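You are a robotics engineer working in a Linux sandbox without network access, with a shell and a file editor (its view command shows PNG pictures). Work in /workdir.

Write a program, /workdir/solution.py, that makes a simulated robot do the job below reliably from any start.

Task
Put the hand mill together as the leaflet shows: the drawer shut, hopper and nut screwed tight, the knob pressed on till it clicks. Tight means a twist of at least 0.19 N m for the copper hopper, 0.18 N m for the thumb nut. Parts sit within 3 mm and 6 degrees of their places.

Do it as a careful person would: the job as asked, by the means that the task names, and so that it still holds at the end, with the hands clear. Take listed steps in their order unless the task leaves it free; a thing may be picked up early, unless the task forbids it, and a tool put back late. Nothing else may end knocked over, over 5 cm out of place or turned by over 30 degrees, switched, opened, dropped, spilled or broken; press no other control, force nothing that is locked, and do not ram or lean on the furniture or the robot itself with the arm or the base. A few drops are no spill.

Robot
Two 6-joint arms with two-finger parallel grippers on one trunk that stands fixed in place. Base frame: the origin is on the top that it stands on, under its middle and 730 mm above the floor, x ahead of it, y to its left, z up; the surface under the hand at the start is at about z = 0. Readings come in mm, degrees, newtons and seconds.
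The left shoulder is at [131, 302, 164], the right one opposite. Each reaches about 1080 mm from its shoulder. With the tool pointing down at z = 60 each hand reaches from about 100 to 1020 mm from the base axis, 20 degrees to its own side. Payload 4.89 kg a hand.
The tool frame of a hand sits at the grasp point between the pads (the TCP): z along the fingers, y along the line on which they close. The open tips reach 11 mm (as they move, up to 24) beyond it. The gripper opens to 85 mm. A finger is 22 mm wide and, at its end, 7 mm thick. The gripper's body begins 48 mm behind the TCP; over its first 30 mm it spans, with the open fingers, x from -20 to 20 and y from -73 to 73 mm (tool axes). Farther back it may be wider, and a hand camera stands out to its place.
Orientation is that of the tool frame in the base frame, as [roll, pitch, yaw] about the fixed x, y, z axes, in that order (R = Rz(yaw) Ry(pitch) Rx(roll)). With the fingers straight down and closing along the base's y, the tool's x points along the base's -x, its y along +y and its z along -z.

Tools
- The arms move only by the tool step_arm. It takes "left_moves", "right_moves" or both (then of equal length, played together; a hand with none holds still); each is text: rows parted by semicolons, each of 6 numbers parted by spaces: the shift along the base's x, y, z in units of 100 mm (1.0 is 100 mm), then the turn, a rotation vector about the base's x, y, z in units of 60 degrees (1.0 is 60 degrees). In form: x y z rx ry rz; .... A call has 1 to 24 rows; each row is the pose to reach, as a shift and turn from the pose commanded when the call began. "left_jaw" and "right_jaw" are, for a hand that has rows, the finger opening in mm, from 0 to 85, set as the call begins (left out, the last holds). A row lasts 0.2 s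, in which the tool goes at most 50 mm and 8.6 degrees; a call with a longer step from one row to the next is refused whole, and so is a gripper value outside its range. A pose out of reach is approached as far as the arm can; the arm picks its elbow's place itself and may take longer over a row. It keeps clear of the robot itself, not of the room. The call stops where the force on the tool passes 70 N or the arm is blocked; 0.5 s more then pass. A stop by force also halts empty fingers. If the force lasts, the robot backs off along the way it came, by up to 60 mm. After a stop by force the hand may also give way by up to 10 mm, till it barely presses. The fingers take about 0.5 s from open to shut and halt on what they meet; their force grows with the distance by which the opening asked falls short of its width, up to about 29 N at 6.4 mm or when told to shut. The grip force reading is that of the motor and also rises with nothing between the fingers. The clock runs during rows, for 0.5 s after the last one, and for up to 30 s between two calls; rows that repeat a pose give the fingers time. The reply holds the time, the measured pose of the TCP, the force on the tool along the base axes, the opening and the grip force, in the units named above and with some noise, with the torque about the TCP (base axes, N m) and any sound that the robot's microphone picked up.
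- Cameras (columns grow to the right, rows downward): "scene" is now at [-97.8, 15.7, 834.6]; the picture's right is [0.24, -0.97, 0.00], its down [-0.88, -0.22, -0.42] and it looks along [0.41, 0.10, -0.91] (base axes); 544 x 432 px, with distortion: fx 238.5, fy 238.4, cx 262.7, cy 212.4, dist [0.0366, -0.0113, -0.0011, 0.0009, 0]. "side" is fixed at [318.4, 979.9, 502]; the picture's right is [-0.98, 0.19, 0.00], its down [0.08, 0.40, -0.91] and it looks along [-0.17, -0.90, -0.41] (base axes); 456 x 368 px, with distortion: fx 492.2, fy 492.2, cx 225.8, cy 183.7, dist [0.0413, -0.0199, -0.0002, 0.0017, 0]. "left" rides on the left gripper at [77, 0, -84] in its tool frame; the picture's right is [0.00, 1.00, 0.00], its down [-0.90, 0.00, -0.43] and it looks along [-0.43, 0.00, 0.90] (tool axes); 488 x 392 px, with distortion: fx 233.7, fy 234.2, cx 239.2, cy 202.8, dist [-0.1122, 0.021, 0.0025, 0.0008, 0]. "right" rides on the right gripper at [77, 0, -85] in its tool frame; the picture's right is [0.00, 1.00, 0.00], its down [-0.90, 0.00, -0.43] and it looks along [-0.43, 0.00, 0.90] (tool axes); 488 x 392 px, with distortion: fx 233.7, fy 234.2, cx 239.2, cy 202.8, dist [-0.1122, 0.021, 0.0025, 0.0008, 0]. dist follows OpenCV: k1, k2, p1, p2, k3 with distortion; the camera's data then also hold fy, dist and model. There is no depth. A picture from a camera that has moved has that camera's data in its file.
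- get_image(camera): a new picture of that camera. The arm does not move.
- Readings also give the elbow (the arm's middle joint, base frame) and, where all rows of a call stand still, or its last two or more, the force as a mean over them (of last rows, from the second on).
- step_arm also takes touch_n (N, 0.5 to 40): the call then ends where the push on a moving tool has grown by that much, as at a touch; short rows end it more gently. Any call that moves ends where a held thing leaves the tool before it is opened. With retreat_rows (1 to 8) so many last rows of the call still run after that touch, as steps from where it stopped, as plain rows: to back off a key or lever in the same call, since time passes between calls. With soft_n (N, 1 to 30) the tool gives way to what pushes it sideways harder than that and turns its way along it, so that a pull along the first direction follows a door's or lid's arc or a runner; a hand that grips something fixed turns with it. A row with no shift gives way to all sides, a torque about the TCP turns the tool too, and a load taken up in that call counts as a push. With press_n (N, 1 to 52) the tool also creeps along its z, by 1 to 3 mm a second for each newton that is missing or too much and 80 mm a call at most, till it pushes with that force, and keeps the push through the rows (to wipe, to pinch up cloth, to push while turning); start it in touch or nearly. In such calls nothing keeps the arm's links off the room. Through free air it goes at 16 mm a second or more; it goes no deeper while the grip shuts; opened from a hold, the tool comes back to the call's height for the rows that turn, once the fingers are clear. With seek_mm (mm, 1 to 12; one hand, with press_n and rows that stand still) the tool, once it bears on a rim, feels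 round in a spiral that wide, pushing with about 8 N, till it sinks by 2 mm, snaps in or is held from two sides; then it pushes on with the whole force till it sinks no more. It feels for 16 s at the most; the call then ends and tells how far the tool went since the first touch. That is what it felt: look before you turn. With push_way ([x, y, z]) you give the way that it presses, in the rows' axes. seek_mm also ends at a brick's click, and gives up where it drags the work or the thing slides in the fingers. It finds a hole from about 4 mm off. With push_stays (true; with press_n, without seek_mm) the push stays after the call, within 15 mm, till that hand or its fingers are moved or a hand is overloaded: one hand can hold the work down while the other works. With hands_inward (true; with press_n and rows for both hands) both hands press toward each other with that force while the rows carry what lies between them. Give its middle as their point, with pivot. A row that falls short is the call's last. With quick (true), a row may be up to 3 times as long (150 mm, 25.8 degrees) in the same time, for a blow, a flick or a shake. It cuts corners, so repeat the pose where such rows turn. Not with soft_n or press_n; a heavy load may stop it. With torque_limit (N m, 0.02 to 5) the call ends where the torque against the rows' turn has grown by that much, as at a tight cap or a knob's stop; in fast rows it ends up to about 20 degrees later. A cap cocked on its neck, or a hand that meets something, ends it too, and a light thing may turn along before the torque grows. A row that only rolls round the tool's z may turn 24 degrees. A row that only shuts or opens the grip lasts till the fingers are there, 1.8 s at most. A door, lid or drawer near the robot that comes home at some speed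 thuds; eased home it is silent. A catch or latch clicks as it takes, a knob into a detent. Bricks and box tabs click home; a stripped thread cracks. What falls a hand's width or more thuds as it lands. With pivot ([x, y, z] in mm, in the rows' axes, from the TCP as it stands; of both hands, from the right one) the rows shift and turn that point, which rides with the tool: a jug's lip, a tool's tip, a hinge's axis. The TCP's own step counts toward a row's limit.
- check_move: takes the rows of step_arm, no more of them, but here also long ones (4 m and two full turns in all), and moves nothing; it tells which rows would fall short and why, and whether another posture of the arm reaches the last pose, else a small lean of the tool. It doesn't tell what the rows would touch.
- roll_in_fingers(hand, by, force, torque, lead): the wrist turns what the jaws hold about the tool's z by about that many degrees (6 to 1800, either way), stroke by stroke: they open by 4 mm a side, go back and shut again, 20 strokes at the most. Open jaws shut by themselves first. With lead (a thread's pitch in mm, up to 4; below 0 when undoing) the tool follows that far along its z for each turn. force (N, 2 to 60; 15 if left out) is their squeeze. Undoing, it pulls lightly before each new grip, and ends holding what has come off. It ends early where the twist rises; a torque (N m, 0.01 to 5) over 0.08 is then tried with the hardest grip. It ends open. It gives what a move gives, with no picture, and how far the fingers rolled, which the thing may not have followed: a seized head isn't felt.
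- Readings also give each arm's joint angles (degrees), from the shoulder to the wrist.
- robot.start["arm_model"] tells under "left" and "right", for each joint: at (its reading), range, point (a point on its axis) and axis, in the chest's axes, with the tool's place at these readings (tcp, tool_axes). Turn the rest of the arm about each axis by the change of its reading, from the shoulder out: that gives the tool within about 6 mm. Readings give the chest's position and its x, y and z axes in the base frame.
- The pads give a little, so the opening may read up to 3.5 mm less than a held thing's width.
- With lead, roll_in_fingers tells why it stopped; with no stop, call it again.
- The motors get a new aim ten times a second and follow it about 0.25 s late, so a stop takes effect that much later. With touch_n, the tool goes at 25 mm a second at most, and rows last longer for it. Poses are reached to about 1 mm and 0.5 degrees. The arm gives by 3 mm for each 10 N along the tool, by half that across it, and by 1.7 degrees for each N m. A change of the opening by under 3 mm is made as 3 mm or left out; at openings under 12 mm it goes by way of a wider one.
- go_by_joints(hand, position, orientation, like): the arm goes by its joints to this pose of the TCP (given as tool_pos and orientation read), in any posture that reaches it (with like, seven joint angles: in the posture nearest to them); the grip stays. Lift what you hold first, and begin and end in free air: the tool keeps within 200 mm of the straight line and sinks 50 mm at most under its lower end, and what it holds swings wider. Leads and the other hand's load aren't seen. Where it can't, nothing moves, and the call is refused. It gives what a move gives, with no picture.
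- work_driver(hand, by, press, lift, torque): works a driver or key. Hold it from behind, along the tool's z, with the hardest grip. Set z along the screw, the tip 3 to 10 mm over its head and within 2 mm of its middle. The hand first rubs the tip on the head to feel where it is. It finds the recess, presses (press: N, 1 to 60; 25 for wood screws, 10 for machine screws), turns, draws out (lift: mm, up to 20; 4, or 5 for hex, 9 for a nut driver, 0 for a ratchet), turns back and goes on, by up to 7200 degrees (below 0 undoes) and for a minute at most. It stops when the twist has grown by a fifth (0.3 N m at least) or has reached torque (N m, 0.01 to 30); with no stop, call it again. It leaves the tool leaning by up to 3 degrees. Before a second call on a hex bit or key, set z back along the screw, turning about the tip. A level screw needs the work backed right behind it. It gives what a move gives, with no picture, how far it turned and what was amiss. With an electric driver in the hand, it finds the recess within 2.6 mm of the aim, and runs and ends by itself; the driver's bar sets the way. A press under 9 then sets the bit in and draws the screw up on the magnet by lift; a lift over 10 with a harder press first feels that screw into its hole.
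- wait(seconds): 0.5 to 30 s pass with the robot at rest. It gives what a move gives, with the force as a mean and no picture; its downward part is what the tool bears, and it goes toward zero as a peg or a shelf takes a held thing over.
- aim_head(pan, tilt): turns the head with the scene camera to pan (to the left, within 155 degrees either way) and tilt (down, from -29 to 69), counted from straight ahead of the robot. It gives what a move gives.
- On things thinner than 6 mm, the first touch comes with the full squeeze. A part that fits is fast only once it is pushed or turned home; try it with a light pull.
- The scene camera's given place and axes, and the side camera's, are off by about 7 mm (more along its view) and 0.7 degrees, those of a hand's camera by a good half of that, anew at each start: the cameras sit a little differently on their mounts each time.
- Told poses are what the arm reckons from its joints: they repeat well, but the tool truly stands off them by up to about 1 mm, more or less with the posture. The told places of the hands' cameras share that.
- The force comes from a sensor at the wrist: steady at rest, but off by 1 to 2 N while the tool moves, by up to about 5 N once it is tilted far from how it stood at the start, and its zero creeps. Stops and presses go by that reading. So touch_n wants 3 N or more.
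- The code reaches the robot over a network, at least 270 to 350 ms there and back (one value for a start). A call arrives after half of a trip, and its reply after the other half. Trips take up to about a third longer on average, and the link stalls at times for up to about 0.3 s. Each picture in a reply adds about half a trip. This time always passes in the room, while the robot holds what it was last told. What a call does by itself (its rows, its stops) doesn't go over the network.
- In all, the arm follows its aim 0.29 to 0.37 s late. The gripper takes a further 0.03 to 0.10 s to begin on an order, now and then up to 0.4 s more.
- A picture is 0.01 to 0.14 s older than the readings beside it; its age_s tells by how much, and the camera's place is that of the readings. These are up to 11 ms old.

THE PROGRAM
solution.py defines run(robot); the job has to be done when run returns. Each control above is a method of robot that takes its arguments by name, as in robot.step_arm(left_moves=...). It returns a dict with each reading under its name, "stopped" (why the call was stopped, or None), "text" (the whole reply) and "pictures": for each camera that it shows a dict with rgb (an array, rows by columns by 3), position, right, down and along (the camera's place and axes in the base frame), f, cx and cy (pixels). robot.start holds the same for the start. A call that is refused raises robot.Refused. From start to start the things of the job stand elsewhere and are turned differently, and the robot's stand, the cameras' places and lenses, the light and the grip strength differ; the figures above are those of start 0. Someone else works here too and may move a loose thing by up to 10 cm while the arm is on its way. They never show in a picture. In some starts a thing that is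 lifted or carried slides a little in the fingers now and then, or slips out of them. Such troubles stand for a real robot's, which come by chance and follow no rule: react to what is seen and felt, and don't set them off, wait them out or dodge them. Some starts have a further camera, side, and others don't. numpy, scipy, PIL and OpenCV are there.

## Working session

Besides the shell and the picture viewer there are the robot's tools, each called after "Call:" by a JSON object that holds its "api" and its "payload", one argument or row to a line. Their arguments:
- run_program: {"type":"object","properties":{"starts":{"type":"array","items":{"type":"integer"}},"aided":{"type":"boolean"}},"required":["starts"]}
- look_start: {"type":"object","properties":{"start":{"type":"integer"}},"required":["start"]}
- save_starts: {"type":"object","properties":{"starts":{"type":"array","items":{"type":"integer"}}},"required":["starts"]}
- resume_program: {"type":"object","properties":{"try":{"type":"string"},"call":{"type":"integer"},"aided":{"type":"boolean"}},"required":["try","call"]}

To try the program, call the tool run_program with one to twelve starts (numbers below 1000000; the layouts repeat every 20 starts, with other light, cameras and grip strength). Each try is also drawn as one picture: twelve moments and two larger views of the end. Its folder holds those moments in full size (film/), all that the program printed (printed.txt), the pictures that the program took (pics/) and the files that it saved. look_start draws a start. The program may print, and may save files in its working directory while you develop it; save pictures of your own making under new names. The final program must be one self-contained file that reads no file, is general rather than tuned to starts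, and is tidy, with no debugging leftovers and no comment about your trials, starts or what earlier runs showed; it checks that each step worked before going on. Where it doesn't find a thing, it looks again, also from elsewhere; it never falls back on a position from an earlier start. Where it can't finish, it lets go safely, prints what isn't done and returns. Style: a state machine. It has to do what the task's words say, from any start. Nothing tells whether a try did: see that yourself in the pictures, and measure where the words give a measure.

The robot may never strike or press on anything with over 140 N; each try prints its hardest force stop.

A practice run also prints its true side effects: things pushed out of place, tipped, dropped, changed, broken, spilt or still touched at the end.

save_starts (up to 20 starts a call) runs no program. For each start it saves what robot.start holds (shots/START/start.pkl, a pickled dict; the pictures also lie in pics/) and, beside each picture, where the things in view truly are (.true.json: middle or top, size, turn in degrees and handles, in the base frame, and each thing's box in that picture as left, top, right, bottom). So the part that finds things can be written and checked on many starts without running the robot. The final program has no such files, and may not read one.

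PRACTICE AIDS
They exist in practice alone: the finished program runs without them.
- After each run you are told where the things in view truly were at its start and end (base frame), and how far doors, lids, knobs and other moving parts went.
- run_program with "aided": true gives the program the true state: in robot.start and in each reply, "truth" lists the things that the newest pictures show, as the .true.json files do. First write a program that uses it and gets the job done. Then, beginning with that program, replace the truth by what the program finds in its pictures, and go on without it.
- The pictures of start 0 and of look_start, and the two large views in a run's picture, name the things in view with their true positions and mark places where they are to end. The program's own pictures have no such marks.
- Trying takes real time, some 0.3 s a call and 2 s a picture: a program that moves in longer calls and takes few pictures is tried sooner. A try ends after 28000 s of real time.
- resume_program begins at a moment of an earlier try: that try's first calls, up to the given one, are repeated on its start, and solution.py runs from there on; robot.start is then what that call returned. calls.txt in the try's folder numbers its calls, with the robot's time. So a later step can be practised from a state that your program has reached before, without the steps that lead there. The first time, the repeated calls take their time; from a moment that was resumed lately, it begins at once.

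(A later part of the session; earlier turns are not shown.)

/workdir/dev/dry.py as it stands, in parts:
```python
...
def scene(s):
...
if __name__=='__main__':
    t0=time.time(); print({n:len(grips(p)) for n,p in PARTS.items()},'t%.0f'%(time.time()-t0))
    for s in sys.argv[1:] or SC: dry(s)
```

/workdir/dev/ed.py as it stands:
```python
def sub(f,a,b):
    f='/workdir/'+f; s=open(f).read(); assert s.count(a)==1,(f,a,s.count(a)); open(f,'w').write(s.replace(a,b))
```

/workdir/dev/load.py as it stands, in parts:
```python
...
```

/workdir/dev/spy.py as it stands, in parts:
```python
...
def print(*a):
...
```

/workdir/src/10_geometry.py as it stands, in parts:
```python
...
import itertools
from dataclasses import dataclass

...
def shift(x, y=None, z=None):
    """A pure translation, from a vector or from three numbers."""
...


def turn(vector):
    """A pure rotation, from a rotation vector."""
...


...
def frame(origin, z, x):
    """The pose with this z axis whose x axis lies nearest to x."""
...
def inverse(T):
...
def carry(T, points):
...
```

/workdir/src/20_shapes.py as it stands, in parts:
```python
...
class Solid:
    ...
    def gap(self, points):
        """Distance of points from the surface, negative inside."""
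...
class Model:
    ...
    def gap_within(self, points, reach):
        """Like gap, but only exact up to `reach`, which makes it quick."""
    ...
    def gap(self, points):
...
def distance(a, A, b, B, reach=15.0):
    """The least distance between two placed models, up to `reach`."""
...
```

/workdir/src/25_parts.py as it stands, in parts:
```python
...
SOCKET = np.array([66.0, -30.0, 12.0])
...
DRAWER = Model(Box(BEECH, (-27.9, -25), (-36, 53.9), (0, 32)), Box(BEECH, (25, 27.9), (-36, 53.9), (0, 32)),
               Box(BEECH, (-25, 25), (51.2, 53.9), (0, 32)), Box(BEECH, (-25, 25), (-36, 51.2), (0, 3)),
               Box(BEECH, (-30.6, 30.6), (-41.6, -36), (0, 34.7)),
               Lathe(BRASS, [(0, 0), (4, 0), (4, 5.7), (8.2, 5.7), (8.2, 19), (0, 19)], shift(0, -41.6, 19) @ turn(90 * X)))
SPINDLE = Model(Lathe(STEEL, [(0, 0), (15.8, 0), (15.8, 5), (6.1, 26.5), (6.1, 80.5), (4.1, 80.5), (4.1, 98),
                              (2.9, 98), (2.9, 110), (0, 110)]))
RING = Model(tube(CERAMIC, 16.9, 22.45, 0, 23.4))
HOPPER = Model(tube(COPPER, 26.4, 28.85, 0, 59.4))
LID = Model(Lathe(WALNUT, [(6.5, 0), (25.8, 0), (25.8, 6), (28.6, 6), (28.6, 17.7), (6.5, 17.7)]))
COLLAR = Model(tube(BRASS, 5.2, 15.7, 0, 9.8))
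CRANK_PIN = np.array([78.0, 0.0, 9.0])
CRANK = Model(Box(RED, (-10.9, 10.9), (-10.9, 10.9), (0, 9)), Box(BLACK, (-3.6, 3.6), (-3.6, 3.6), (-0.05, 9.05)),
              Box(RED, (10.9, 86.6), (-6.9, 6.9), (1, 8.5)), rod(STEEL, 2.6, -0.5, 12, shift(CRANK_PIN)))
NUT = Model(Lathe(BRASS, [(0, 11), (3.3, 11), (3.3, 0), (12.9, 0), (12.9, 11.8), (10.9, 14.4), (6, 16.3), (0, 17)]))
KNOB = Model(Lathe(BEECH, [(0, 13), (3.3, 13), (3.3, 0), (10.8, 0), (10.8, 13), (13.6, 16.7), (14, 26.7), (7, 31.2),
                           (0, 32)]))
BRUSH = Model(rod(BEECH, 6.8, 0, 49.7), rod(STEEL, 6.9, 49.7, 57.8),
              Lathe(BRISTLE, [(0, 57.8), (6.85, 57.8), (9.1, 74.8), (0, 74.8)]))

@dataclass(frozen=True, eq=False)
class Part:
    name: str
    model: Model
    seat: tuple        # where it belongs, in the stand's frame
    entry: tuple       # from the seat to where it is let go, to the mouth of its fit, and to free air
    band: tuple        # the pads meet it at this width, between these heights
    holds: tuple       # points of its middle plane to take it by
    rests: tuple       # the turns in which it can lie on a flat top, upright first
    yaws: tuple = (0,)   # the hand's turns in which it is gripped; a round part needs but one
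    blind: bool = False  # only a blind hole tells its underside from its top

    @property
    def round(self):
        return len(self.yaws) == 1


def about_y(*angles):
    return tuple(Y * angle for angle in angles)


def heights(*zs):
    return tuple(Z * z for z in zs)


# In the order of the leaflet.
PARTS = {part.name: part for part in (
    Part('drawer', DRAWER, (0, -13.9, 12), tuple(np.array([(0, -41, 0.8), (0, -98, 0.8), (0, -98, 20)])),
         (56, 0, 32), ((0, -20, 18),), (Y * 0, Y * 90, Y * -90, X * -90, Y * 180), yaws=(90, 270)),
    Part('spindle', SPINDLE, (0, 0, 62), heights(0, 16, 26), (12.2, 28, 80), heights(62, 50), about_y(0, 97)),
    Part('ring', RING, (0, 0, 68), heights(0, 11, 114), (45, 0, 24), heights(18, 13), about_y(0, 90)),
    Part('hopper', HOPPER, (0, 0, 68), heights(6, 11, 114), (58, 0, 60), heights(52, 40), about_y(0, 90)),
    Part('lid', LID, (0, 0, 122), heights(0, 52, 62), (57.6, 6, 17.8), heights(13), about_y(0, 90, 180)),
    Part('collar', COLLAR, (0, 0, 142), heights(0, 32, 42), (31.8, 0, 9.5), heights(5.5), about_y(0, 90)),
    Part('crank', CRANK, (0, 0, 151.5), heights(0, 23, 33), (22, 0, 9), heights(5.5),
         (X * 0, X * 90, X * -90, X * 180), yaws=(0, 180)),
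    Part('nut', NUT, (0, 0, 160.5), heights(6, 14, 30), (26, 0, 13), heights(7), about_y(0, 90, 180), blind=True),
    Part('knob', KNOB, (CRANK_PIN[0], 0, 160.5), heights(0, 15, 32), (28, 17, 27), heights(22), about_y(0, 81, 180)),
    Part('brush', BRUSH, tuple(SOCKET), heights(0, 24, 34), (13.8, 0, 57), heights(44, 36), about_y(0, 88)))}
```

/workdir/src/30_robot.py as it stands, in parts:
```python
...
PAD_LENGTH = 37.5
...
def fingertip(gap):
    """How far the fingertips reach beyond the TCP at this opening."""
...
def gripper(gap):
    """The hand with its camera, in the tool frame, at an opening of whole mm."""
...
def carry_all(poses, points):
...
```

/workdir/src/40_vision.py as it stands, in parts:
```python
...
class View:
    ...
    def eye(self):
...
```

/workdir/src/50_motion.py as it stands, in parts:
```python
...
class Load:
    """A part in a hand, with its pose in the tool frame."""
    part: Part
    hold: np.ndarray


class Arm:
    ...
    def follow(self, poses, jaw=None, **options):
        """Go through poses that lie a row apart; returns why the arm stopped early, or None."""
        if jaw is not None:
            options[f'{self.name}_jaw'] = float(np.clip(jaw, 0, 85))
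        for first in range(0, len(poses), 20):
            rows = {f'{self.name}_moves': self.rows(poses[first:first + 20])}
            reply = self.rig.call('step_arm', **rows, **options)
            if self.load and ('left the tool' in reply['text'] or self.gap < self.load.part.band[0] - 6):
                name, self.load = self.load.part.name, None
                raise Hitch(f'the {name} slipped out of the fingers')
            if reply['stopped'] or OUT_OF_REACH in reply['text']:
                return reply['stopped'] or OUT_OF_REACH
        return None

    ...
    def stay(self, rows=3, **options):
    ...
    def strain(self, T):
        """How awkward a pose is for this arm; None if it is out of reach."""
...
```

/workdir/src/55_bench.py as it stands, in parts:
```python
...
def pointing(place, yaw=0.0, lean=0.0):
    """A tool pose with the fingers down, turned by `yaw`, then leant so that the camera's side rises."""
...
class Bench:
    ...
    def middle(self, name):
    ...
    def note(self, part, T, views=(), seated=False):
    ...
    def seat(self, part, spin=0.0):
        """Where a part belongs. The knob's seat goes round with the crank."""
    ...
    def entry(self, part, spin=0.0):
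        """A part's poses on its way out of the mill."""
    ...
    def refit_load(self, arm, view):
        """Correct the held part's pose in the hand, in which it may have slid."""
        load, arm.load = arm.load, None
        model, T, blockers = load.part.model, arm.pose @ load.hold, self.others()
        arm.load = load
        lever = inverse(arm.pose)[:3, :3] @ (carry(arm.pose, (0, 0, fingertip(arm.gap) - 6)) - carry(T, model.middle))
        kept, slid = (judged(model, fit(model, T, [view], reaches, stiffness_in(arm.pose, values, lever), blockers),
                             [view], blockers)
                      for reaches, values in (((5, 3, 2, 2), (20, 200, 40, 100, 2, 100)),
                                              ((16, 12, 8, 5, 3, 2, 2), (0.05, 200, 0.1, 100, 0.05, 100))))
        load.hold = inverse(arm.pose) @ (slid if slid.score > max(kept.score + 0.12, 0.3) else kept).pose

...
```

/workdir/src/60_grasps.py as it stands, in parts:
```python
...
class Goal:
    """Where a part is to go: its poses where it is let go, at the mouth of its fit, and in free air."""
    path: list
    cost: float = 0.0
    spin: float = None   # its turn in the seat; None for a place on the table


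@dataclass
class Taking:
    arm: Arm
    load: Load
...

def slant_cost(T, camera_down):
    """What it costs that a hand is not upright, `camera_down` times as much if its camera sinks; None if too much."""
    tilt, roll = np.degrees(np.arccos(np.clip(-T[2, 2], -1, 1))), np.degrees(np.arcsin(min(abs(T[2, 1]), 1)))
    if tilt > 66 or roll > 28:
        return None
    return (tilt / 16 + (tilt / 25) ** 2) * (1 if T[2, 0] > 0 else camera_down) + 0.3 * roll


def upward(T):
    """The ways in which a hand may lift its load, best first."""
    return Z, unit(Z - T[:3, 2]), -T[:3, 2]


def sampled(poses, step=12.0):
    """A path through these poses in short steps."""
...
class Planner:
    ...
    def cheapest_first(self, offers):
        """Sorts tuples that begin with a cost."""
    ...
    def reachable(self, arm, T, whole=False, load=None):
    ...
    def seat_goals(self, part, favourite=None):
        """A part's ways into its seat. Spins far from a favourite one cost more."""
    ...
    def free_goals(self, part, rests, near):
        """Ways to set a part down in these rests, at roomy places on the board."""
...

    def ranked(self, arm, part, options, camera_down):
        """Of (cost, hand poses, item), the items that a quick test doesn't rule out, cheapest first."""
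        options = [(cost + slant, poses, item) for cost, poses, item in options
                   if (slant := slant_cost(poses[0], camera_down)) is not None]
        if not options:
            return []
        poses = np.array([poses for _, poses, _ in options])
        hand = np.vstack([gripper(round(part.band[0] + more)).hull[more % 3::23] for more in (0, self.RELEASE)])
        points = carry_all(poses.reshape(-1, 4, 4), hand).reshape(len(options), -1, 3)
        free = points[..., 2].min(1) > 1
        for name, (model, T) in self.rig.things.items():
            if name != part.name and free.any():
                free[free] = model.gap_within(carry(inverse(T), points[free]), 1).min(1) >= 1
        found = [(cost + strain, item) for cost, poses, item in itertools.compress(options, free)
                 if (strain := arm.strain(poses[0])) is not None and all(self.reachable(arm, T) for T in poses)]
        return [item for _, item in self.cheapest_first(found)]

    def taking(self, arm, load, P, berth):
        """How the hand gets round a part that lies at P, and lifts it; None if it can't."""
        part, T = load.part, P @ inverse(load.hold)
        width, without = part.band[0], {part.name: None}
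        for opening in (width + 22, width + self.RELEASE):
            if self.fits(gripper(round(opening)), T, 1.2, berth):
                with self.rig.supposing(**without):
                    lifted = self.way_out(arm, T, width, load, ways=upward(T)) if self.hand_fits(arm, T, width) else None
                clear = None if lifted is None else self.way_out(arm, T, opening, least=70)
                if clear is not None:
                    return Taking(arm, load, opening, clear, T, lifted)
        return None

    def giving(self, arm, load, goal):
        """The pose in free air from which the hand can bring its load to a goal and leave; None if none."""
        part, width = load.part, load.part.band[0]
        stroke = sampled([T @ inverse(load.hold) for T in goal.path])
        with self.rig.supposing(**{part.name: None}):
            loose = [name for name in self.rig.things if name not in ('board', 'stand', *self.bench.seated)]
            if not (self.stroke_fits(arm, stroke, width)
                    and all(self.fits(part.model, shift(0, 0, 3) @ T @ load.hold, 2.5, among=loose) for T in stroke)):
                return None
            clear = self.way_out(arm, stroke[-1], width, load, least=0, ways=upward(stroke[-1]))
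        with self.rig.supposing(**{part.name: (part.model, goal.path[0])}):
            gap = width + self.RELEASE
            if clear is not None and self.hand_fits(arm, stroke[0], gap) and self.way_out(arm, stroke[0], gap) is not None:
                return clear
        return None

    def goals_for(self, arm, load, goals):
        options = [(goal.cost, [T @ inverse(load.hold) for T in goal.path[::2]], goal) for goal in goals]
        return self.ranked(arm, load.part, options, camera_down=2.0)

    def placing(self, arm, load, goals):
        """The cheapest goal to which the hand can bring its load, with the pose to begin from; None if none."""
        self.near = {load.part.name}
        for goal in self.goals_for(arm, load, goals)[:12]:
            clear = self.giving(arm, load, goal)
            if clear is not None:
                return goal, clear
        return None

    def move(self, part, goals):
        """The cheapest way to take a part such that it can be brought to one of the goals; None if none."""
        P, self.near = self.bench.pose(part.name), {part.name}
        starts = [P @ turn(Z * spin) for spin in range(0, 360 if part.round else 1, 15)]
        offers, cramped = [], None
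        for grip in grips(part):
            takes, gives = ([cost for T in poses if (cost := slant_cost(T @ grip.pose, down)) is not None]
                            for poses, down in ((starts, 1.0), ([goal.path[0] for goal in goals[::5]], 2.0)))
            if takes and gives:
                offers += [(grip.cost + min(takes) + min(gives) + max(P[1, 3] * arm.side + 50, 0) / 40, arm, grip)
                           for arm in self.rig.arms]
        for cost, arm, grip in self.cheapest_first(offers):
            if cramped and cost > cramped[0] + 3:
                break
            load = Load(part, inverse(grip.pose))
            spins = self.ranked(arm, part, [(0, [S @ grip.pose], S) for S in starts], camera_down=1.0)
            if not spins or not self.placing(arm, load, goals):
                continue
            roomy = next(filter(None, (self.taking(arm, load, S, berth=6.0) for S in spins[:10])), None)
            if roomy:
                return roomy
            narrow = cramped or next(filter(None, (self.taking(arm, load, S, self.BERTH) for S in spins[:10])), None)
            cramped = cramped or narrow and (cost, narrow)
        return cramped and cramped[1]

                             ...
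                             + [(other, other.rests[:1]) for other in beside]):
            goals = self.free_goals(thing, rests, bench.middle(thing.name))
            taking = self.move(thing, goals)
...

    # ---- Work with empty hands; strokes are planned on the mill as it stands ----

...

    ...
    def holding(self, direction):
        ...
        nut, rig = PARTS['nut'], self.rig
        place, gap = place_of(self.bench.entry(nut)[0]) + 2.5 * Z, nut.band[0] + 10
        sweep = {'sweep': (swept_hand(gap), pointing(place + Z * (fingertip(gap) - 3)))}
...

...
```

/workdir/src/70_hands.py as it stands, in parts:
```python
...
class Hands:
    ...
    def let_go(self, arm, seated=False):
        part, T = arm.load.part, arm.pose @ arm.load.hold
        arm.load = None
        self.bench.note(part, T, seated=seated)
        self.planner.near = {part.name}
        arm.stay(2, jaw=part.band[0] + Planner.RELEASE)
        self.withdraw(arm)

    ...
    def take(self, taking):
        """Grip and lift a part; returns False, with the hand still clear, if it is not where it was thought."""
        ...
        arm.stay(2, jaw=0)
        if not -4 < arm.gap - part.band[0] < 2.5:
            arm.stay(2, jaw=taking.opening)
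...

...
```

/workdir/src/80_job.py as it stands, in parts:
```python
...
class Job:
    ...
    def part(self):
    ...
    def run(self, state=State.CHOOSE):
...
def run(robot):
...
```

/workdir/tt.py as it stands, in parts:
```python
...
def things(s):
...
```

```bash
cd /workdir; cat src/45_search*
```

```text
# ======================================================================================
# Search: finding things of which nothing is known but their shape and colour.
# ======================================================================================

UPRIGHT = np.diag([1e-3, 1e-3, 1e5, 1e5, 1e5, 1e-3])   # a stiffness that lets a thing slide and turn on the table


def stiffness_in(T, values, lever=np.zeros(3)):
    """A stiffness given along and about the axes of a pose, for the point at `lever` from the model's middle."""
    axes = np.kron(np.eye(2), T[:3, :3].T)
    axes[:3, 3:] = np.radians(np.cross(lever, np.eye(3))) @ axes[3:, 3:]
    return axes.T @ np.diag(values) @ axes


def best_views(views, place, radius, blockers, count):
    """The views that show a ball best: near, unblocked, and from different sides."""
    points = place + radius * 0.7 * np.array([0 * Z, 0.3 * Z] + [heading(a) for a in range(0, 360, 45)])
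    worth = np.array([(v.shows(v.project(points)) & v.unblocked(points, blockers)).mean() ** 3
                      / norm(place - v.eye) for v in views])
    ways, chosen = unit(np.reshape([place - v.eye for v in views], (-1, 3))), []
    while views and len(chosen) < count and worth.max() > 5e-5:
        chosen.append(worth.argmax())
        worth *= np.minimum(np.linalg.norm(ways - ways[chosen[-1]], axis=1) / 0.6, 1)
    return [views[k] for k in chosen]


def grain_of(model):
    """The step in which places are tried for a model."""
    return np.clip(model.radius / 12, 3, 11)


def sweep(model, T, shifts, views, blockers):
    """For each of many shifts of a pose, roughly how well the model's edges suit the pictures."""
    got, total, middle = 0.0, 10.0, carry(T, model.middle)
    for view in views:
        trace = Trace(view, model, T, blockers, fineness=8)
        if len(trace.points) > 3:
            width = max(grain_of(model) * view.focal[0] / norm(middle - view.eye), 1.5)
            normals = trace.image(T)[2][:, None] * width * 0.8
            pixels = view.project(carry(T, trace.points)[:, None] + shifts)
            inner, outer = (sample(view.blurred(round(width)), pixels + side * normals) for side in (-1, 1))
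            strength = steepness(inner - outer) / ((inner + outer).mean(2) / 2 + 25)
            merit = strength / (strength + 0.25) * trace.agreement(inner, outer) * view.shows(pixels)
            got += trace.weight @ (merit * (0.3 + likeness(inner, trace.inside[:, None])))
            total += trace.weight.sum()
    return got / total + np.zeros(len(shifts))


class Ground:
    """A grid over the table with the heights of what loose things can rest on."""

    STEP = 4.0

    def __init__(self, low, high, supports):
        self.low = np.array(low, float)
        self.cells = np.stack(np.meshgrid(*(np.arange(a, b, self.STEP) for a, b in zip(low, high)), [0.0],
                                          indexing='ij'), -1)[:, :, 0]
        eye, points = Z * 1e6, self.cells.reshape(-1, 3)
        for model, T in supports:
            depths = model.cast(carry(inverse(T), eye), unit(points * (1, 1, 0) - eye) @ T[:3, :3])[0]
            points[:, 2] = np.maximum(points[:, 2], eye[2] + depths * unit(points - eye)[:, 2])

    def level(self, points):
        i, j = np.moveaxis(np.rint((points[..., :2] - self.low) / self.STEP).astype(int), -1, 0)
        return self.cells[np.clip(i, 0, self.cells.shape[0] - 1), np.clip(j, 0, self.cells.shape[1] - 1), 2]

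    def dropped(self, model, T, shifts):
        """The level shifts of a pose, each with the height at which the model meets the ground."""
        points = carry(T, model.hull[::len(model.hull) // 90 + 1]) + shifts[:, None]
        return shifts + Z * (self.level(points) - points[..., 2]).max(1)[:, None]

    def spread(self, model, R, place, reach):
        """A pose with the turn R, and the shifts of it that lay the model on the ground all round a place."""
        grain, T = grain_of(model), shift(place) @ R @ shift(-model.middle)
        steps = np.arange(-(reach // grain), reach // grain + 1) * grain
        shifts = self.dropped(model, T, np.array([(x, y, 0) for x in steps for y in steps if np.hypot(x, y) <= reach]))
        usual = Z * np.median(shifts[:, 2])
        return shift(usual) @ T, shifts - usual

    def rested(self, part, T):
        """The nearest pose in which a part lies flat on the ground; None if it is tilted far from all."""
        up = T[2, :3]
        spin = turn(Z * (bearing(up) - 180) * part.round)
        flat = min((carry(spin, turn(rest)[2, :3]) for rest in part.rests), key=lambda v: angle_between(v, up))
        if angle_between(flat, up) > 20:
            return None
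        axis = unit(np.cross(T[:3, :3] @ flat, Z))
        T = turn_about(carry(T, part.model.middle), axis * angle_between(flat, up)) @ T
        return shift(self.dropped(part.model, T, np.zeros((1, 3)))[0]) @ T

    def bears_flat(self, part, T):
        flat = self.rested(part, T)
        return flat is not None and abs(flat - T)[:3, :3].max() < 0.01 and abs(flat[2, 3] - T[2, 3]) < 0.5


@dataclass
class Sighting:
    pose: np.ndarray
    score: float
    views: list = ()


def best_of(sightings):
    return max(sightings, key=lambda sighting: sighting.score, default=Sighting(np.eye(4), 0.0))


def judged(model, T, views, blockers=(), credit=None):
    colour = min(colour_score(model, T, views, blockers) / 0.6, 1)
    return Sighting(T, edge_score(model, T, views, blockers, credit) * colour, views)


def likeliest(model, choices, views, blockers, keep=2):
    """The poses of a model that suit the views best. Each choice is a pose with shifts to try."""
    rough = []
    for T, shifts in choices if views else ():
        scores = sweep(model, T, shifts, views, blockers)
        rough.append(Sighting(shift(shifts[scores.argmax()]) @ T, scores.max()))
    return [sighting.pose for sighting in sorted(rough, key=lambda sighting: -sighting.score)[:keep]]


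def scan(model, choices, views, blockers=(), stiffness=None, keep=2):
    """The likeliest poses of a model, fitted to the views."""
    for T in likeliest(model, choices, views, blockers, keep):
        pixel = norm(carry(T, model.middle) - views[0].eye) / views[0].focal[0]
        first = round(np.clip(1.2 * grain_of(model) / pixel, 4, 14))
        yield fit(model, T, views, (first, (first + 3) // 2, 2, 2), stiffness, blockers)


def scan_upright(model, yaws, place, reach, views, ground, blockers=()):
    """The best sighting of a big thing that stands on the ground."""
    choices = [ground.spread(model, turn(Z * yaw), place, reach) for yaw in yaws]
    return best_of(judged(model, T, views, blockers) for T in scan(model, choices, views, (), UPRIGHT, keep=3))


def turns_of(part, rest):
    """Turns near enough to every way in which a part can lie in this rest."""
    count = 1 if part.round and norm(rest) % 180 == 0 else round(min(part.model.radius * 0.7, 36))
    return [turn(Z * yaw) @ turn(rest) for yaw in np.arange(count) * 360 / count]


def ways_to_lie(part):
    """Its rests, and for a round part also aslant against something."""
    return part.rests + (Y * 40,) * part.round


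class Backdrop:
    """What a view would show if there were nothing but the known things."""

    def __init__(self, view, things):
        self.view = view
        grid = np.stack(np.meshgrid(np.arange(1.0, view.width + 1, 3), np.arange(1.0, view.height + 1, 3)), -1)
        self.shape, self.rays = grid.shape[:2], view.rays(grid)
        self.depths = np.full(len(self.rays), 2000.0)
        self.add(view.screens + things)

    def add(self, things):
        """Sets `bare`, the pixels of level ground, and `corners`, where unexplained edges meet."""
        view = self.view
        self.depths = np.minimum(self.depths, depths_to(things, view.eye, self.rays))
        z = np.maximum(view.eye[2] + self.depths * self.rays[:, 2], 0).reshape(self.shape)
        high, low = ndimage.maximum_filter(z, 3), ndimage.minimum_filter(z, 3)
        self.bare = np.float32((high < 26) & (high - low < 2)).repeat(3, 0).repeat(3, 1)[:view.height, :view.width]
        scale = (0.3 + 0.7 * self.bare[..., None]) / (view.blurred(8).mean(2, keepdims=True) + 25)
        dx, dy = (np.gradient(view.blurred(2), axis=k) * scale for k in (0, 1))
        a, b, c = (cv2.GaussianBlur(product.mean(2), (0, 0), 4) for product in (dx * dx, dx * dy, dy * dy))
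        self.corners = np.sqrt(np.maximum(a + c - np.hypot(a - c, 2 * b), 0))

    def signs(self, stuff):
        """Per pixel, how much speaks for a small thing of this material."""
        alike = cv2.erode(likeness(self.view.rgb, np.float32(stuff)), np.ones((3, 3)))
        return np.sqrt(self.corners * cv2.GaussianBlur(alike, (0, 0), 3))

    def sees(self, points):
        """The numbers of the points that are in sight, with their rows, columns and distances."""
        pixels, distances = self.view.project(points), np.linalg.norm(points - self.view.eye, axis=1)
        seen = np.flatnonzero(self.view.shows(pixels, 5))
        rows, columns = np.int32(pixels[seen, ::-1].T + 0.5)
        free = ndimage.minimum_filter(self.depths.reshape(self.shape), 3)[rows // 3, columns // 3] > distances[seen] - 10
        return seen[free], rows[free], columns[free], distances[seen[free]]


class Search:
    """Finds loose parts in a set of views."""

    PLAIN, SURE, LIKELY = 0.48, 0.38, 0.2   # scores

    def __init__(self, ground, known):
        self.ground, self.known, self.backdrops = ground, list(known), {}

    def add_views(self, views):
        self.backdrops.update({view: Backdrop(view, self.known) for view in views})

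    def add_things(self, things):
        self.known += things
        for backdrop in self.backdrops.values():
            backdrop.add(things)

    def spots(self, part, height, count):
        """The places where, at this height, most is seen that has a part's colour and is not known yet."""
        points = self.ground.cells.reshape(-1, 3) + height * Z
        evidence, weights = np.zeros(len(points)), np.full(len(points), 0.3)
        for backdrop in self.backdrops.values():
            seen, rows, columns, distances = backdrop.sees(points)
            weights[seen] += (330 / distances) ** 2
            evidence[seen] += (330 / distances) ** 2 * backdrop.signs(part.model.main_stuff)[rows, columns]
        low = ndimage.maximum_filter(self.ground.cells[..., 2], 3) < 30
        evidence = (ndimage.gaussian_filter((evidence / weights).reshape(low.shape) * low, 1.5) * low).ravel()
        for _ in range(count):
            if evidence.max() > 0.03:
                place = points[evidence.argmax()] - height * Z
                evidence[np.linalg.norm((points - place)[:, :2], axis=1) < part.model.radius + 10] = 0
                yield place

    def judged(self, part, T, views):
        """Edges that known things may have caused count less, and a part can't lie inside another."""
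        sighting = judged(part.model, T, views, self.known, lambda view: 0.5 + 0.5 * self.backdrops[view].bare)
        if part.blind:
            sighting.score *= 0.5 + 0.5 * hole_score(part.model, T, views)
        if any(distance(part.model, T, *placed, reach=0) < -5 for placed in self.known):
            sighting.score *= 0.5
        return sighting

    def settled(self, part, T, views):
        """The sighting at a freely fitted pose, or lying flat if that suits the views nearly as well."""
        free, flat = self.judged(part, T, views), self.ground.rested(part, T)
        free.score *= 0.85
        if flat is None or free.score < 0.1:
            return free
        return best_of([free, self.judged(part, fit(part.model, flat, views, (3, 2, 2), UPRIGHT, self.known), views)])

    def at(self, part, place, rests, enough=1.0):
        """The best sighting of a part that covers this place, trying the rests until a score is enough."""
        model, best = part.model, best_of([])
        views = best_views(list(self.backdrops), place + Z * model.radius / 2, model.radius, self.known, 4)
        for rest in rests:
            choices = [self.ground.spread(model, R, place, model.radius) for R in turns_of(part, rest)]
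            best = best_of([best] + [self.settled(part, T, views) for T in scan(model, choices, views, self.known)])
            if best.score > enough:
                break
        return best

    def best(self, part, thorough):
        """The best sighting of a part anywhere. Unless thorough, it is only looked for upright."""
        top, best = part.model.high[2], best_of([])
        tries = [(place, part.rests[:1]) for place in self.spots(part, top - 6, 4)] if top > 100 else []
        rests = ways_to_lie(part) if thorough else part.rests[:1]
        for place, rests in tries + [(place, rests) for place in self.spots(part, 10, 5 if thorough else 2)]:
            best = best_of([best, self.at(part, place, rests, self.PLAIN)])
            if best.score > (self.SURE if thorough else self.PLAIN):
                break
        return best

    def find(self, parts):
        """The best sighting of each part. Those that are sure become known things."""
        found = {}
        for thorough, least in ((False, self.PLAIN), (True, self.SURE)):
            for part in sorted(parts, key=lambda part: part.model.main_stuff == STEEL or -part.model.radius):
                if part not in found or found[part].score <= self.PLAIN:
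                    found[part] = self.best(part, thorough)
                    if found[part].score > least:
                        self.add_things([(part.model, found[part].pose)])
        return found
```

```bash
cd /workdir/dev; cat > /tmp/e1.py <<'E'
from ed import sub
s=open('/workdir/src/25_parts.py').read()
head=s[:s.index('@dataclass(frozen=True, eq=False)\nclass Part')]
head+='''@dataclass(frozen=True, eq=False)
class Hold:
    """A line on which the pads can meet a part. In the frame `at` it runs along z, and the pads close along y."""
    width: float
    span: tuple      # where the line begins and ends
    heights: tuple   # the points on it to take the part by, best first
    at: np.ndarray = field(default_factory=lambda: np.eye(4))


@dataclass(frozen=True, eq=False)
class Part:
    name: str
    model: Model
    seat: tuple          # where it belongs, in the stand's frame
    entry: tuple         # from the seat to where it is let go, to the mouth of its fit, and to free air
    holds: tuple         # the first is for setting it in; the others only serve to shift it
    rests: tuple         # the turns in which it can lie on a flat top: upright, a quarter turn from that, others
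    round: bool = True
    blind: bool = False  # only a blind hole tells its underside from its top

    @property
    def width(self):
        return self.holds[0].width


def about_y(*angles):
    return tuple(Y * angle for angle in angles)


def above(*heights):
    return tuple(Z * height for height in heights)


# In the order of the leaflet.
PARTS = {part.name: part for part in (
    Part('drawer', DRAWER, (0, -13.9, 12), tuple(np.array([(0, -41, 0.8), (0, -98, 0.8), (0, -98, 20)])),
         (Hold(56, (0, 32), (18,), shift(0, -20, 0) @ turn(90 * Z)),
          Hold(32, (-28, 28), (20, -20), frame((0, 0, 16), X, Y))),
         (Y * 0, X * -90, Y * 90, Y * -90, Y * 180), round=False),
    Part('spindle', SPINDLE, (0, 0, 62), above(0, 16, 26), (Hold(12.2, (28, 80), (62, 50)),), about_y(0, 97)),
    Part('ring', RING, (0, 0, 68), above(0, 11, 114), (Hold(45, (0, 24), (18, 13)),), about_y(0, 90)),
    Part('hopper', HOPPER, (0, 0, 68), above(6, 11, 114), (Hold(58, (0, 60), (52, 40)),), about_y(0, 90)),
    Part('lid', LID, (0, 0, 122), above(0, 52, 62), (Hold(57.6, (6, 17.8), (13,)),), about_y(0, 90, 180)),
    Part('collar', COLLAR, (0, 0, 142), above(0, 32, 42), (Hold(31.8, (0, 9.5), (5.5,)),), about_y(0, 90)),
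    Part('crank', CRANK, (0, 0, 151.5), above(0, 23, 33),
         (Hold(22, (0, 9), (5.5,)), Hold(13.8, (1, 8.5), (5.5,), shift(33, 0, 0)),
          Hold(5.2, (1.5, 12), (6,), shift(CRANK_PIN) @ turn(90 * Z)),
          Hold(9, (-11, 11), (3, -3), frame((0, 0, 4.5), Y, X))),
         (Y * 0, Y * -90, X * 90, X * -90, Y * 187.7), round=False),
    Part('nut', NUT, (0, 0, 160.5), above(6, 14, 30), (Hold(26, (0, 13), (7,)),), about_y(0, 90, 180), blind=True),
    Part('knob', KNOB, (CRANK_PIN[0], 0, 160.5), above(0, 15, 32), (Hold(28, (17, 27), (22,)),), about_y(0, 81, 180)),
    Part('brush', BRUSH, tuple(SOCKET), above(0, 24, 34), (Hold(13.8, (0, 57), (44, 36)),), about_y(0, 88)))}
'''
open('/workdir/src/25_parts.py','w').write(head)
sub('src/10_geometry.py','import dataclass','import dataclass, field')
sub('src/50_motion.py','''    """A part in a hand, with its pose in the tool frame."""
    part: Part
    hold: np.ndarray
''','''    """A part in a hand, with its pose in the tool frame and its width between the pads."""
    part: Part
    hold: np.ndarray
    width: float
''')
sub('src/50_motion.py','self.load.part.band[0] - 6','self.load.width - 6')
E
python3 /tmp/e1.py; cd ..; export OMP_NUM_THREADS=1 OPENBLAS_NUM_THREADS=1; cd dev; python3 - <<'E'
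from fake import *
for a in (172.3,187.7):
    h=carry(turn(Y*a),CRANK.hull); z=h[:,2]; print(a,[ (np.round(p,1)) for p in CRANK.hull[z<z.min()+0.6][::4]])
E
```

```text
172.3 [array([80.4,  1. , 21. ]), array([79. , -2.4, 21. ])]
187.7 [array([ -9.3, -10.9,   9. ]), array([-10.9,  -3.1,   9. ]), array([-10.9,   9.3,   9. ]), array([75.6, -1. , 21. ])]Traceback (most recent call last):
  File "/tmp/e1.py", line 1, in <module>
    from ed import sub
ModuleNotFoundError: No module named 'ed'
```

```bash
cd /workdir/dev; python3 - < /tmp/e1.py; cat > /tmp/e2.py <<'E'
from ed import sub
f='src/60_grasps.py'
s=open('/workdir/'+f).read()
a=s.index('@dataclass(frozen=True, eq=False)\nclass Grip'); b=s.index('@dataclass\nclass Goal')
s=s[:a]+'''@dataclass(frozen=True, eq=False)
class Grip:
    """The hand's pose in a part's frame; for a round part, but for a turn about its axis."""
    pose: np.ndarray
    width: float
    cost: float


@functools.cache
def grips(part, hold):
    """The grips in which the pads cover enough of a hold.

    The pads reach by `bite` beyond the point that they take. A leaning hand may take it off their middle,
    so that their lower corners stay off the ground.
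    """
    line, tip, found = np.linspace(Z * hold.span[0], Z * hold.span[1], 41), fingertip(hold.width), []
    length, yaws = hold.span[1] - hold.span[0], (0,) if part.round else (0, 180)
    centred = [(bite, 0) for bite in (12, 8, 4, 1, -2)]
    cornered = [(bite, side * off) for bite, off in ((7, 4), (3, 4), (6, 7), (3, 7)) for side in (-1, 1)]
    for (rank, height), yaw, lean in itertools.product(enumerate(hold.heights), yaws, range(-180, 180, 10)):
        for bite, off in centred + cornered * (lean % 90 != 0):
            pose = pointing(Z * height, yaw, lean) @ shift(off, 0, bite - tip)
            x, _, z = carry(inverse(pose), line).T
            share = min(((abs(x) < 9.5) & (z < tip) & (z > tip - PAD_LENGTH)).mean() * length / min(length, 18), 1)
            if share > 0.5 and distance(gripper(int(hold.width) + 12), hold.at @ pose, part.model, np.eye(4), reach=3) > 2:
                cost = 2 * rank + 15 * (1 - share) + 0.1 * (12 - bite) + 0.3 * abs(off)
                found.append(Grip(hold.at @ pose, hold.width, cost + 4 * (hold is not part.holds[0])))
    return found


'''+s[b:]
open('/workdir/'+f,'w').write(s)
sub(f,'''    def ranked(self, arm, part, options, camera_down):
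        """Of (cost, hand poses, item), the items that a quick test doesn't rule out, cheapest first."""
''','''    def ranked(self, arm, load, options, camera_down):
        """Of (cost, hand poses, item), the items that a quick test doesn't rule out, cheapest first."""
''')
sub(f,'''gripper(round(part.band[0] + more)).hull[more % 3::23] for more in (0, self.RELEASE)])''','''gripper(round(load.width + more)).hull[more % 3::23] for more in (0, 8)])''')
sub(f,'''            if name != part.name and free.any():''','''            if name != load.part.name and free.any():''')
sub(f,'''        width, without = part.band[0], {part.name: None}
        for opening in (width + 22, width + self.RELEASE):''','''        width, without = load.width, {part.name: None}
        for opening in (width + 22, width + self.RELEASE, width + 8):''')
sub(f,'load.part, load.part.band[0]','load.part, load.width')
sub(f,'return self.ranked(arm, load.part, options, camera_down=2.0)','return self.ranked(arm, load, options, camera_down=2.0)')
sub(f,'nut.band[0] + 10','nut.width + 10')
s=open('/workdir/'+f).read()
a=s.index('    def move(self, part, goals):'); b=s.index('    # ---- Work with empty hands')
s=s[:a]+'''    def least_slant(self, grip, poses, camera_down):
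        """The least cost of a grip's slant among these poses of its part, where the fingertips are off the ground."""
        hands = poses @ grip.pose
        tips = carry_all(hands, np.array([(x, y * (grip.width / 2 + 7), fingertip(grip.width))
                                          for x in (-11, 11) for y in (-1, 1)]))
        model, board = self.rig.things['board']
        free = np.minimum(tips[..., 2], model.gap(carry(inverse(board), tips))).min(1) > 1.2
        return np.where(free, slant_cost(hands, camera_down), np.inf).min()

    def move(self, part, goals):
        """The cheapest way to take a part such that it can be brought to one of the goals; None if none."""
        P, self.near = self.bench.pose(part.name), {part.name}
        starts = np.array([P @ turn(Z * spin) for spin in range(0, 360 if part.round else 1, 15)])
        ends, aside = np.array([goal.path[0] for goal in goals]), goals[0].spin is None
        offers, cramped = [], None
        for grip in (grip for hold in (part.holds if aside else part.holds[:1]) for grip in grips(part, hold)):
            cost = grip.cost + self.least_slant(grip, starts, 1.0)
            if np.isfinite(cost) and np.isfinite(cost := cost + self.least_slant(grip, ends, 2.0)):
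                offers += [(cost + max(P[1, 3] * arm.side + 50, 0) / 40, arm, grip) for arm in self.rig.arms]
        for cost, arm, grip in self.cheapest_first(offers):
            if cramped and cost > cramped[0] + 3:
                break
            load = Load(part, inverse(grip.pose), grip.width)
            spins = self.ranked(arm, load, [(0, [S @ grip.pose], S) for S in starts], camera_down=1.0)
            if not spins or not self.placing(arm, load, goals):
                continue
            for berth in (6.0,) if cramped else (6.0, self.BERTH):
                taking = next(filter(None, (self.taking(arm, load, S, berth) for S in spins[:10])), None)
                if taking:
                    taking.aside = goals if aside else None
                    if berth > self.BERTH:
                        return taking
                    cramped = cost, taking
        return cramped and cramped[1]

    def shift_aside(self, part, rests):
        goals = self.free_goals(part, rests, self.bench.middle(part.name))
        return self.move(part, goals) if goals else None

    def next_move(self, part, favourite=None):
        """Take a part for its seat if that can be done; else first set it, or what is in its way, aside."""
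        bench = self.bench
        path = sampled(bench.entry(part), 25)
        loose = [other for other in PARTS.values()
                 if other is not part and other.name in self.rig.things and other.name not in bench.seated]
        to_path, to_part = ({other: min(distance(part.model, T, *self.rig.things[other.name], reach=80) for T in poses)
                             for other in loose} for poses in (path, [bench.pose(part.name)]))
        in_path = [other for other in loose if to_path[other] < 4]
        beside = sorted((other for other in loose if to_path[other] < 30 or to_part[other] < 70), key=to_part.get)
        turned = (part.rests[1], -part.rests[1]) if part.round else part.rests[1:2]

        def moves():
            yield from (self.shift_aside(other, other.rests[:1]) for other in in_path)
            yield self.move(part, self.seat_goals(part, favourite))
            yield self.shift_aside(part, part.rests[:1])
            yield self.shift_aside(part, turned)
            yield from (self.shift_aside(other, other.rests[:1]) for other in beside)

        return next(filter(None, moves()), None)

'''+s[b:]
a=s.index('def slant_cost'); b=s.index('def upward')
s=s[:a]+'''def slant_cost(poses, camera_down):
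    """What it costs that hands are not upright, `camera_down` times as much if the camera sinks; may be infinite."""
    rise, sideways, down = np.clip(poses[:, 2, :3] * (1, 1, -1), -1, 1).T
    tilt, roll = np.degrees(np.arccos(down)), np.degrees(np.arcsin(abs(sideways)))
    cost = (tilt / 16 + (tilt / 25) ** 2) * np.where(rise > 0, 1, camera_down) + 0.3 * roll
    return np.where((tilt > 66) | (roll > 28), np.inf, cost)


'''+s[b:]
open('/workdir/'+f,'w').write(s)
sub(f,'''        options = [(cost + slant, poses, item) for cost, poses, item in options
                   if (slant := slant_cost(poses[0], camera_down)) is not None]
        if not options:
            return []
        poses = np.array([poses for _, poses, _ in options])
''','''        poses = np.array([poses for _, poses, _ in options])
        slants = slant_cost(poses[:, 0], camera_down)
''')
sub(f,'''        free = points[..., 2].min(1) > 1
''','''        free = np.isfinite(slants) & (points[..., 2].min(1) > 1)
''')
sub(f,'''        found = [(cost + strain, item) for cost, poses, item in itertools.compress(options, free)
''','''        found = [(cost + slant + strain, item) for slant, (cost, poses, item) in itertools.compress(zip(slants, options), free)
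''')
f='src/70_hands.py'
sub(f,'''        part, T = arm.load.part, arm.pose @ arm.load.hold
        arm.load = None
        self.bench.note(part, T, seated=seated)
        self.planner.near = {part.name}
        arm.stay(2, jaw=part.band[0] + Planner.RELEASE)''','''        load, arm.load = arm.load, None
        self.bench.note(load.part, arm.pose @ load.hold, seated=seated)
        self.planner.near = {load.part.name}
        arm.stay(2, jaw=load.width + Planner.RELEASE)''')
sub(f,'arm.gap - part.band[0]','arm.gap - load.width')
s=open('/workdir/'+f).read(); open('/workdir/'+f,'w').write(s.replace('part.band[0]','part.width'))
E
python3 - < /tmp/e2.py; grep -n band ../src/*; sed -i 's/{n:len(grips(p)) for n,p in PARTS.items()}/{n:[len(grips(p,h)) for h in p.holds] for n,p in PARTS.items()}/' dry.py; export OMP_NUM_THREADS=1 OPENBLAS_NUM_THREADS=1; cat fake.py | head -30; time python3 dry.py start14 start20 start27
```

```text
from load import *
exec(open('/workdir/dev/aid.py').read()); exec(open('/workdir/dev/const9.py').read())
class Fake:
    """kinematic stand-in: jumps to the last row"""
    class Refused(Exception): pass
    def __init__(s,n):
        s.start=pickle.load(open(f'/workdir/shots/{n}/start.pkl','rb'))
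        T={}
        for f in glob.glob(f'/workdir/shots/{n}/pics/*.true.json'):
            d=json.load(open(f))
            for t in (d if isinstance(d,list) else d['things']): T[t['name']]=t
        T.setdefault('blue board',dict(name='blue board',centre=T['hand mill stand']['centre'],yaw=-90))
        s.start['truth']=list(T.values())
        s.own=Rig(s); s.rows=0
    def reply(s): return dict(s.own.readings,stopped=None,text='')
    def step_arm(s,**k):
        for arm in s.own.arms:
            m=k.get(arm.name+'_moves')
            if m:
                s.rows+=m.count(';')+1
                r=np.array(m.split(';')[-1].split(),float); T=turn(r[3:]*60)@arm.pose; T[:3,3]=place_of(arm.pose)+r[:3]*100
                put(arm,T,k.get(arm.name+'_jaw',arm.gap))
        return s.reply()
    def get_image(s,camera): return dict(s.reply(),pictures=s.start['pictures'])
def put(arm,T,gap=85):
    q=arm.linkage.posture(T); r=arm.rig.readings; h=arm.name
    r[h+'_tool_pos']=place_of(T); r[h+'_orientation']=Rotation.from_matrix(T[:3,:3]).as_euler('xyz',degrees=True); r[h+'_joint angles']=np.insert(q,2,0); r[h+'_finger_gap']=gap
{'drawer': [648, 992], 'spindle': [632], 'ring': [751], 'hopper': [759], 'lid': [395], 'collar': [400], 'crank': [696, 602, 36, 1392], 'nut': [400], 'knob': [400], 'brush': [808]} t9
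start14 dra l 0>0|[r]|spi(aside) r 43>43|spi l -37>60|rin l 20>20 t14|hop l 0>0|[r]|lid r 0>0|col r -17>30|dir 60|cra(aside) r 0>0|cra l 10>10|nut r -13>40|[l]|[r]|kno r 0>0|[r]|bru r 20>20
start20 dra l 0>0|[l]|spi l 20>20|rin l 13>30 t9|hop l 0>0|[l]|lid r 0>0|col r -9>30|dir 60|cra(aside) l 0>0|cra l 0>0|nut r 0>0|[l]|[l]|kno r -51>30|[l]|bru r 30>30
start27 kno(aside) l 0>0|dra l 0>0|[l]|spi l 30>30|rin l 20>20 t12|hop l 0>0|[l]|lid r 0>0|col r 53>10|dir 60|cra r 0>0|nut r 30>30|[l]|[l] t7|kno r 0>0|[r]|bru r 30>30
real	1m31.370s
user	1m31.066s
sys	0m0.080s
```

```bash
cd /workdir/dev; export OMP_NUM_THREADS=1 OPENBLAS_NUM_THREADS=1; cat > t34.py <<'E'
from dry import *
import cProfile,pstats
job=scene('start20'); b=job.bench
for n in ('drawer','spindle'): b.note(PARTS[n],b.seat(PARTS[n]),seated=True)
grips(PARTS['ring'],PARTS['ring'].holds[0])
cProfile.run("tk=job.planner.next_move(PARTS['ring'])",'/tmp/p')
pstats.Stats('/tmp/p').sort_stats('cumtime').print_stats(12)
E
python3 t34.py | cut -c1-120 | tail -18
```

```text
   Ordered by: cumulative time
   List reduced from 212 to 12 due to restriction <12>

   ncalls  tottime  percall  cumtime  percall filename:lineno(function)
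        1    0.000    0.000   11.648   11.648 {built-in method builtins.exec}
        1    0.000    0.000   11.648   11.648 <string>:1(<module>)
        1    0.000    0.000   11.648   11.648 /workdir/src/60_grasps.py:279(next_move)
   1424/1    0.001    0.000   11.646   11.646 {built-in method builtins.next}
        2    0.000    0.000   11.646    5.823 /workdir/src/60_grasps.py:291(moves)
        1    0.008    0.008   11.644   11.644 /workdir/src/60_grasps.py:249(move)
       77    0.004    0.000    8.786    0.114 /workdir/src/60_grasps.py:231(placing)
14683/6581    0.013    0.000    7.858    0.001 {built-in method builtins.all}
      161    0.037    0.000    7.824    0.049 /workdir/src/60_grasps.py:184(ranked)
     4076    0.012    0.000    6.418    0.002 /workdir/src/60_grasps.py:103(reachable)
     6704    0.005    0.000    6.359    0.001 /workdir/src/60_grasps.py:195(<genexpr>)
     4076    0.229    0.000    5.772    0.001 /workdir/src/50_motion.py:165(arm_room)
```

```bash
cd /workdir/dev; export OMP_NUM_THREADS=1 OPENBLAS_NUM_THREADS=1; cat > /tmp/e3.py <<'E'
from ed import sub
f='src/60_grasps.py'
s=open('/workdir/'+f).read()
a=s.index('    def ranked('); b=s.index('    def taking(')
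s=s[:a]+'''    def ranked(self, arm, load, options, camera_down):
        """Of (cost, the part's poses, item), the first dozen items that a quick test doesn't rule out."""
        hands = np.array([poses for _, poses, _ in options]) @ inverse(load.hold)
        costs = [cost for cost, _, _ in options] + slant_cost(hands[:, 0], camera_down)
        hull = np.vstack([gripper(round(load.width + more)).hull[more % 3::23] for more in (0, 8)])
        points = carry_all(hands.reshape(-1, 4, 4), hull).reshape(len(options), -1, 3)
        free = np.isfinite(costs) & (points[..., 2].min(1) > 1)
        for name, (model, T) in self.rig.things.items():
            if name != load.part.name and free.any():
                free[free] = model.gap_within(carry(inverse(T), points[free]), 1).min(1) >= 1
        offers = [(costs[k] + strain, k) for k in np.flatnonzero(free) if (strain := arm.strain(hands[k, 0])) is not None]
        return itertools.islice((options[k][2] for _, k in self.cheapest_first(offers)
                                 if self.reachable(arm, hands[k, 0]) and self.reachable(arm, hands[k, -1])), 12)

'''+s[b:]
a=s.index('    def goals_for('); b=s.index('    def placing(')
s=s[:a]+s[b:]
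open('/workdir/'+f,'w').write(s)
sub(f,'''        for goal in self.goals_for(arm, load, goals)[:12]:
''','''        for goal in self.ranked(arm, load, [(goal.cost, goal.steps, goal) for goal in goals], camera_down=2.0):
''')
sub(f,'''            spins = self.ranked(arm, load, [(0, [S @ grip.pose], S) for S in starts], camera_down=1.0)
''','''            spins = list(self.ranked(arm, load, [(0, [S], S) for S in starts], camera_down=1.0))
''')
sub(f,'for S in spins[:10])','for S in spins)')
sub(f,'''    spin: float = None   # its turn in the seat; None for a place on the table
''','''    spin: float = None   # its turn in the seat; None for a place on the table

    @functools.cached_property
    def steps(self):
        return sampled(self.path, 30)
''')
E
python3 - < /tmp/e3.py; python3 t34.py | cut -c1-120 | tail -14; (python3 dry.py start1 start14 start20 start21 start22 start23 > o1 &  python3 dry.py start24 start25 start26 start27 start28 start30 > o2; wait); cat o1 o2
```

```text
        1    0.000    0.000   11.880   11.880 {built-in method builtins.exec}
        1    0.000    0.000   11.880   11.880 <string>:1(<module>)
        1    0.000    0.000   11.880   11.880 /workdir/src/60_grasps.py:279(next_move)
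   1424/1    0.002    0.000   11.878   11.878 {built-in method builtins.next}
        2    0.000    0.000   11.878    5.939 /workdir/src/60_grasps.py:291(moves)
        1    0.006    0.006   11.876   11.876 /workdir/src/60_grasps.py:249(move)
       77    0.006    0.000    8.127    0.106 /workdir/src/60_grasps.py:231(placing)
     3288    0.013    0.000    5.494    0.002 /workdir/src/60_grasps.py:107(reachable)
     1416    0.008    0.000    5.433    0.004 /workdir/src/60_grasps.py:199(<genexpr>)
     3288    0.207    0.000    4.906    0.001 /workdir/src/50_motion.py:165(arm_room)
      709    0.019    0.000    3.784    0.005 /workdir/src/60_grasps.py:215(giving)
    56537    0.787    0.000    3.549    0.000 /workdir/src/20_shapes.py:157(gap_within)


{'drawer': [648, 992], 'spindle': [632], 'ring': [751], 'hopper': [759], 'lid': [395], 'collar': [400], 'crank': [696, 602, 36, 1392], 'nut': [400], 'knob': [400], 'brush': [808]} t10
start1 dra l 0>0|[r]|spi l -47>50|rin l 20>20 t13|hop l 0>0|[r]|lid r 0>0|col r -33>10|dir 60|cra r 0>0|nut r 0>0|[l]|[r]|kno(aside) r 18>1|kno r -31>50|[r]|bru r 30>30
start14 dra l 0>0|[r]|spi(aside) r 43>43|spi l -37>60|rin l 20>20 t14|hop l 0>0|[r]|lid r 0>0|col r -17>30|dir 60|cra(aside) r 0>0|cra l 10>10|nut r -13>40|[l]|[r]|kno r 0>0|[r]|bru r 20>20
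start20 dra l 0>0|[l]|spi l 20>20|rin l 13>30 t9|hop l 0>0|[l]|lid r 0>0|col r -9>30|dir 60|cra(aside) l 0>0|cra l 0>0|nut r 0>0|[l]|[l]|kno r -51>30|[l]|bru r 30>30
start21 dra l 0>0|[r]|spi l -37>60|rin l 20>20 t14|hop l 0>0|[r]|lid r 0>0|col r 54>10|dir 60|cra r 10>10|nut r 0>0|[l]|[r]|kno(aside) r 23>1|kno r -31>50|[r]|bru r 30>30
start22 col(aside) r 0>0|dra l 0>0|[r]|spi l -37>60|rin l 20>20 t14|hop l 0>0|[r]|lid r 15>-10|col r 0>0|dir 60|cra r 0>0|nut r 0>0|[l]|[r]|kno(aside) r 7>1|kno r -25>60|[r]|bru r 30>30
start23 dra l 0>0|[l]|spi l 20>20|rin l 20>20 t11|hop l 0>0|[l]|lid r 0>0|col r 6>-30|dir 60|cra r 10>10|nut r 0>0|[l]|[l]|kno r 0>0|[l]|bru r 30>30
{'drawer': [648, 992], 'spindle': [632], 'ring': [751], 'hopper': [759], 'lid': [395], 'collar': [400], 'crank': [696, 602, 36, 1392], 'nut': [400], 'knob': [400], 'brush': [808]} t10
start24 dra l 0>0|[l]|spi l 0>0|rin l 20>20 t12|hop l 21>0|[l]|lid r 0>0|col r 0>0|dir 60|cra l 10>10|nut r 0>0|[l]|[l]|kno r -30>60|[r]|bru r 30>30
start25 dra l 0>0|[r]|spi(aside) l 23>7|spi l -37>60|rin l 20>20 t14|hop l 0>0|[r]|lid r 0>0|col r 0>0|dir 60|cra r 10>10|nut(aside) l 60>-30|nut(aside) l 0>0|nut l -33>60|[l]|[r]|kno r 10>10|[r]|bru r 20>20
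start26 dra l 0>0|[l]|spi l 0>0|rin l 20>20 t13|hop l 0>0|[l]|lid r 0>0|col r 0>0|dir 60|cra r 0>0|nut(aside) r -33>60|nut r -30>60|[l]|[l]|kno r 0>0|[r]|bru r 30>30
start27 kno(aside) l 0>0|dra l 0>0|[l]|spi l 30>30|rin l 20>20 t13|hop l 0>0|[l]|lid r 0>0|col r 53>10|dir 60|cra r 0>0|nut r 30>30|[l]|[l]|kno r 0>0|[r]|bru r 30>30
start28 lid(aside) r 0>0|nut(aside) r 0>0|dra l 0>0|[r]|spi l 0>0|rin l 20>20 t11|hop l 0>0|[l]|lid r 0>0|col r -17>30|dir 60|cra l 10>10|nut r 0>0|[l]|[l]|kno r 10>10|[l]|bru r 30>30
start30 dra l 0>0|[l]|spi l 0>0|rin l 20>20 t13|hop l 0>0|[r]|lid r 0>0|col r -14>40|dir 60|cra r 0>0|nut r 10>10|[l]|[r]|kno r -33>50|[r]|bru r 30>30
```

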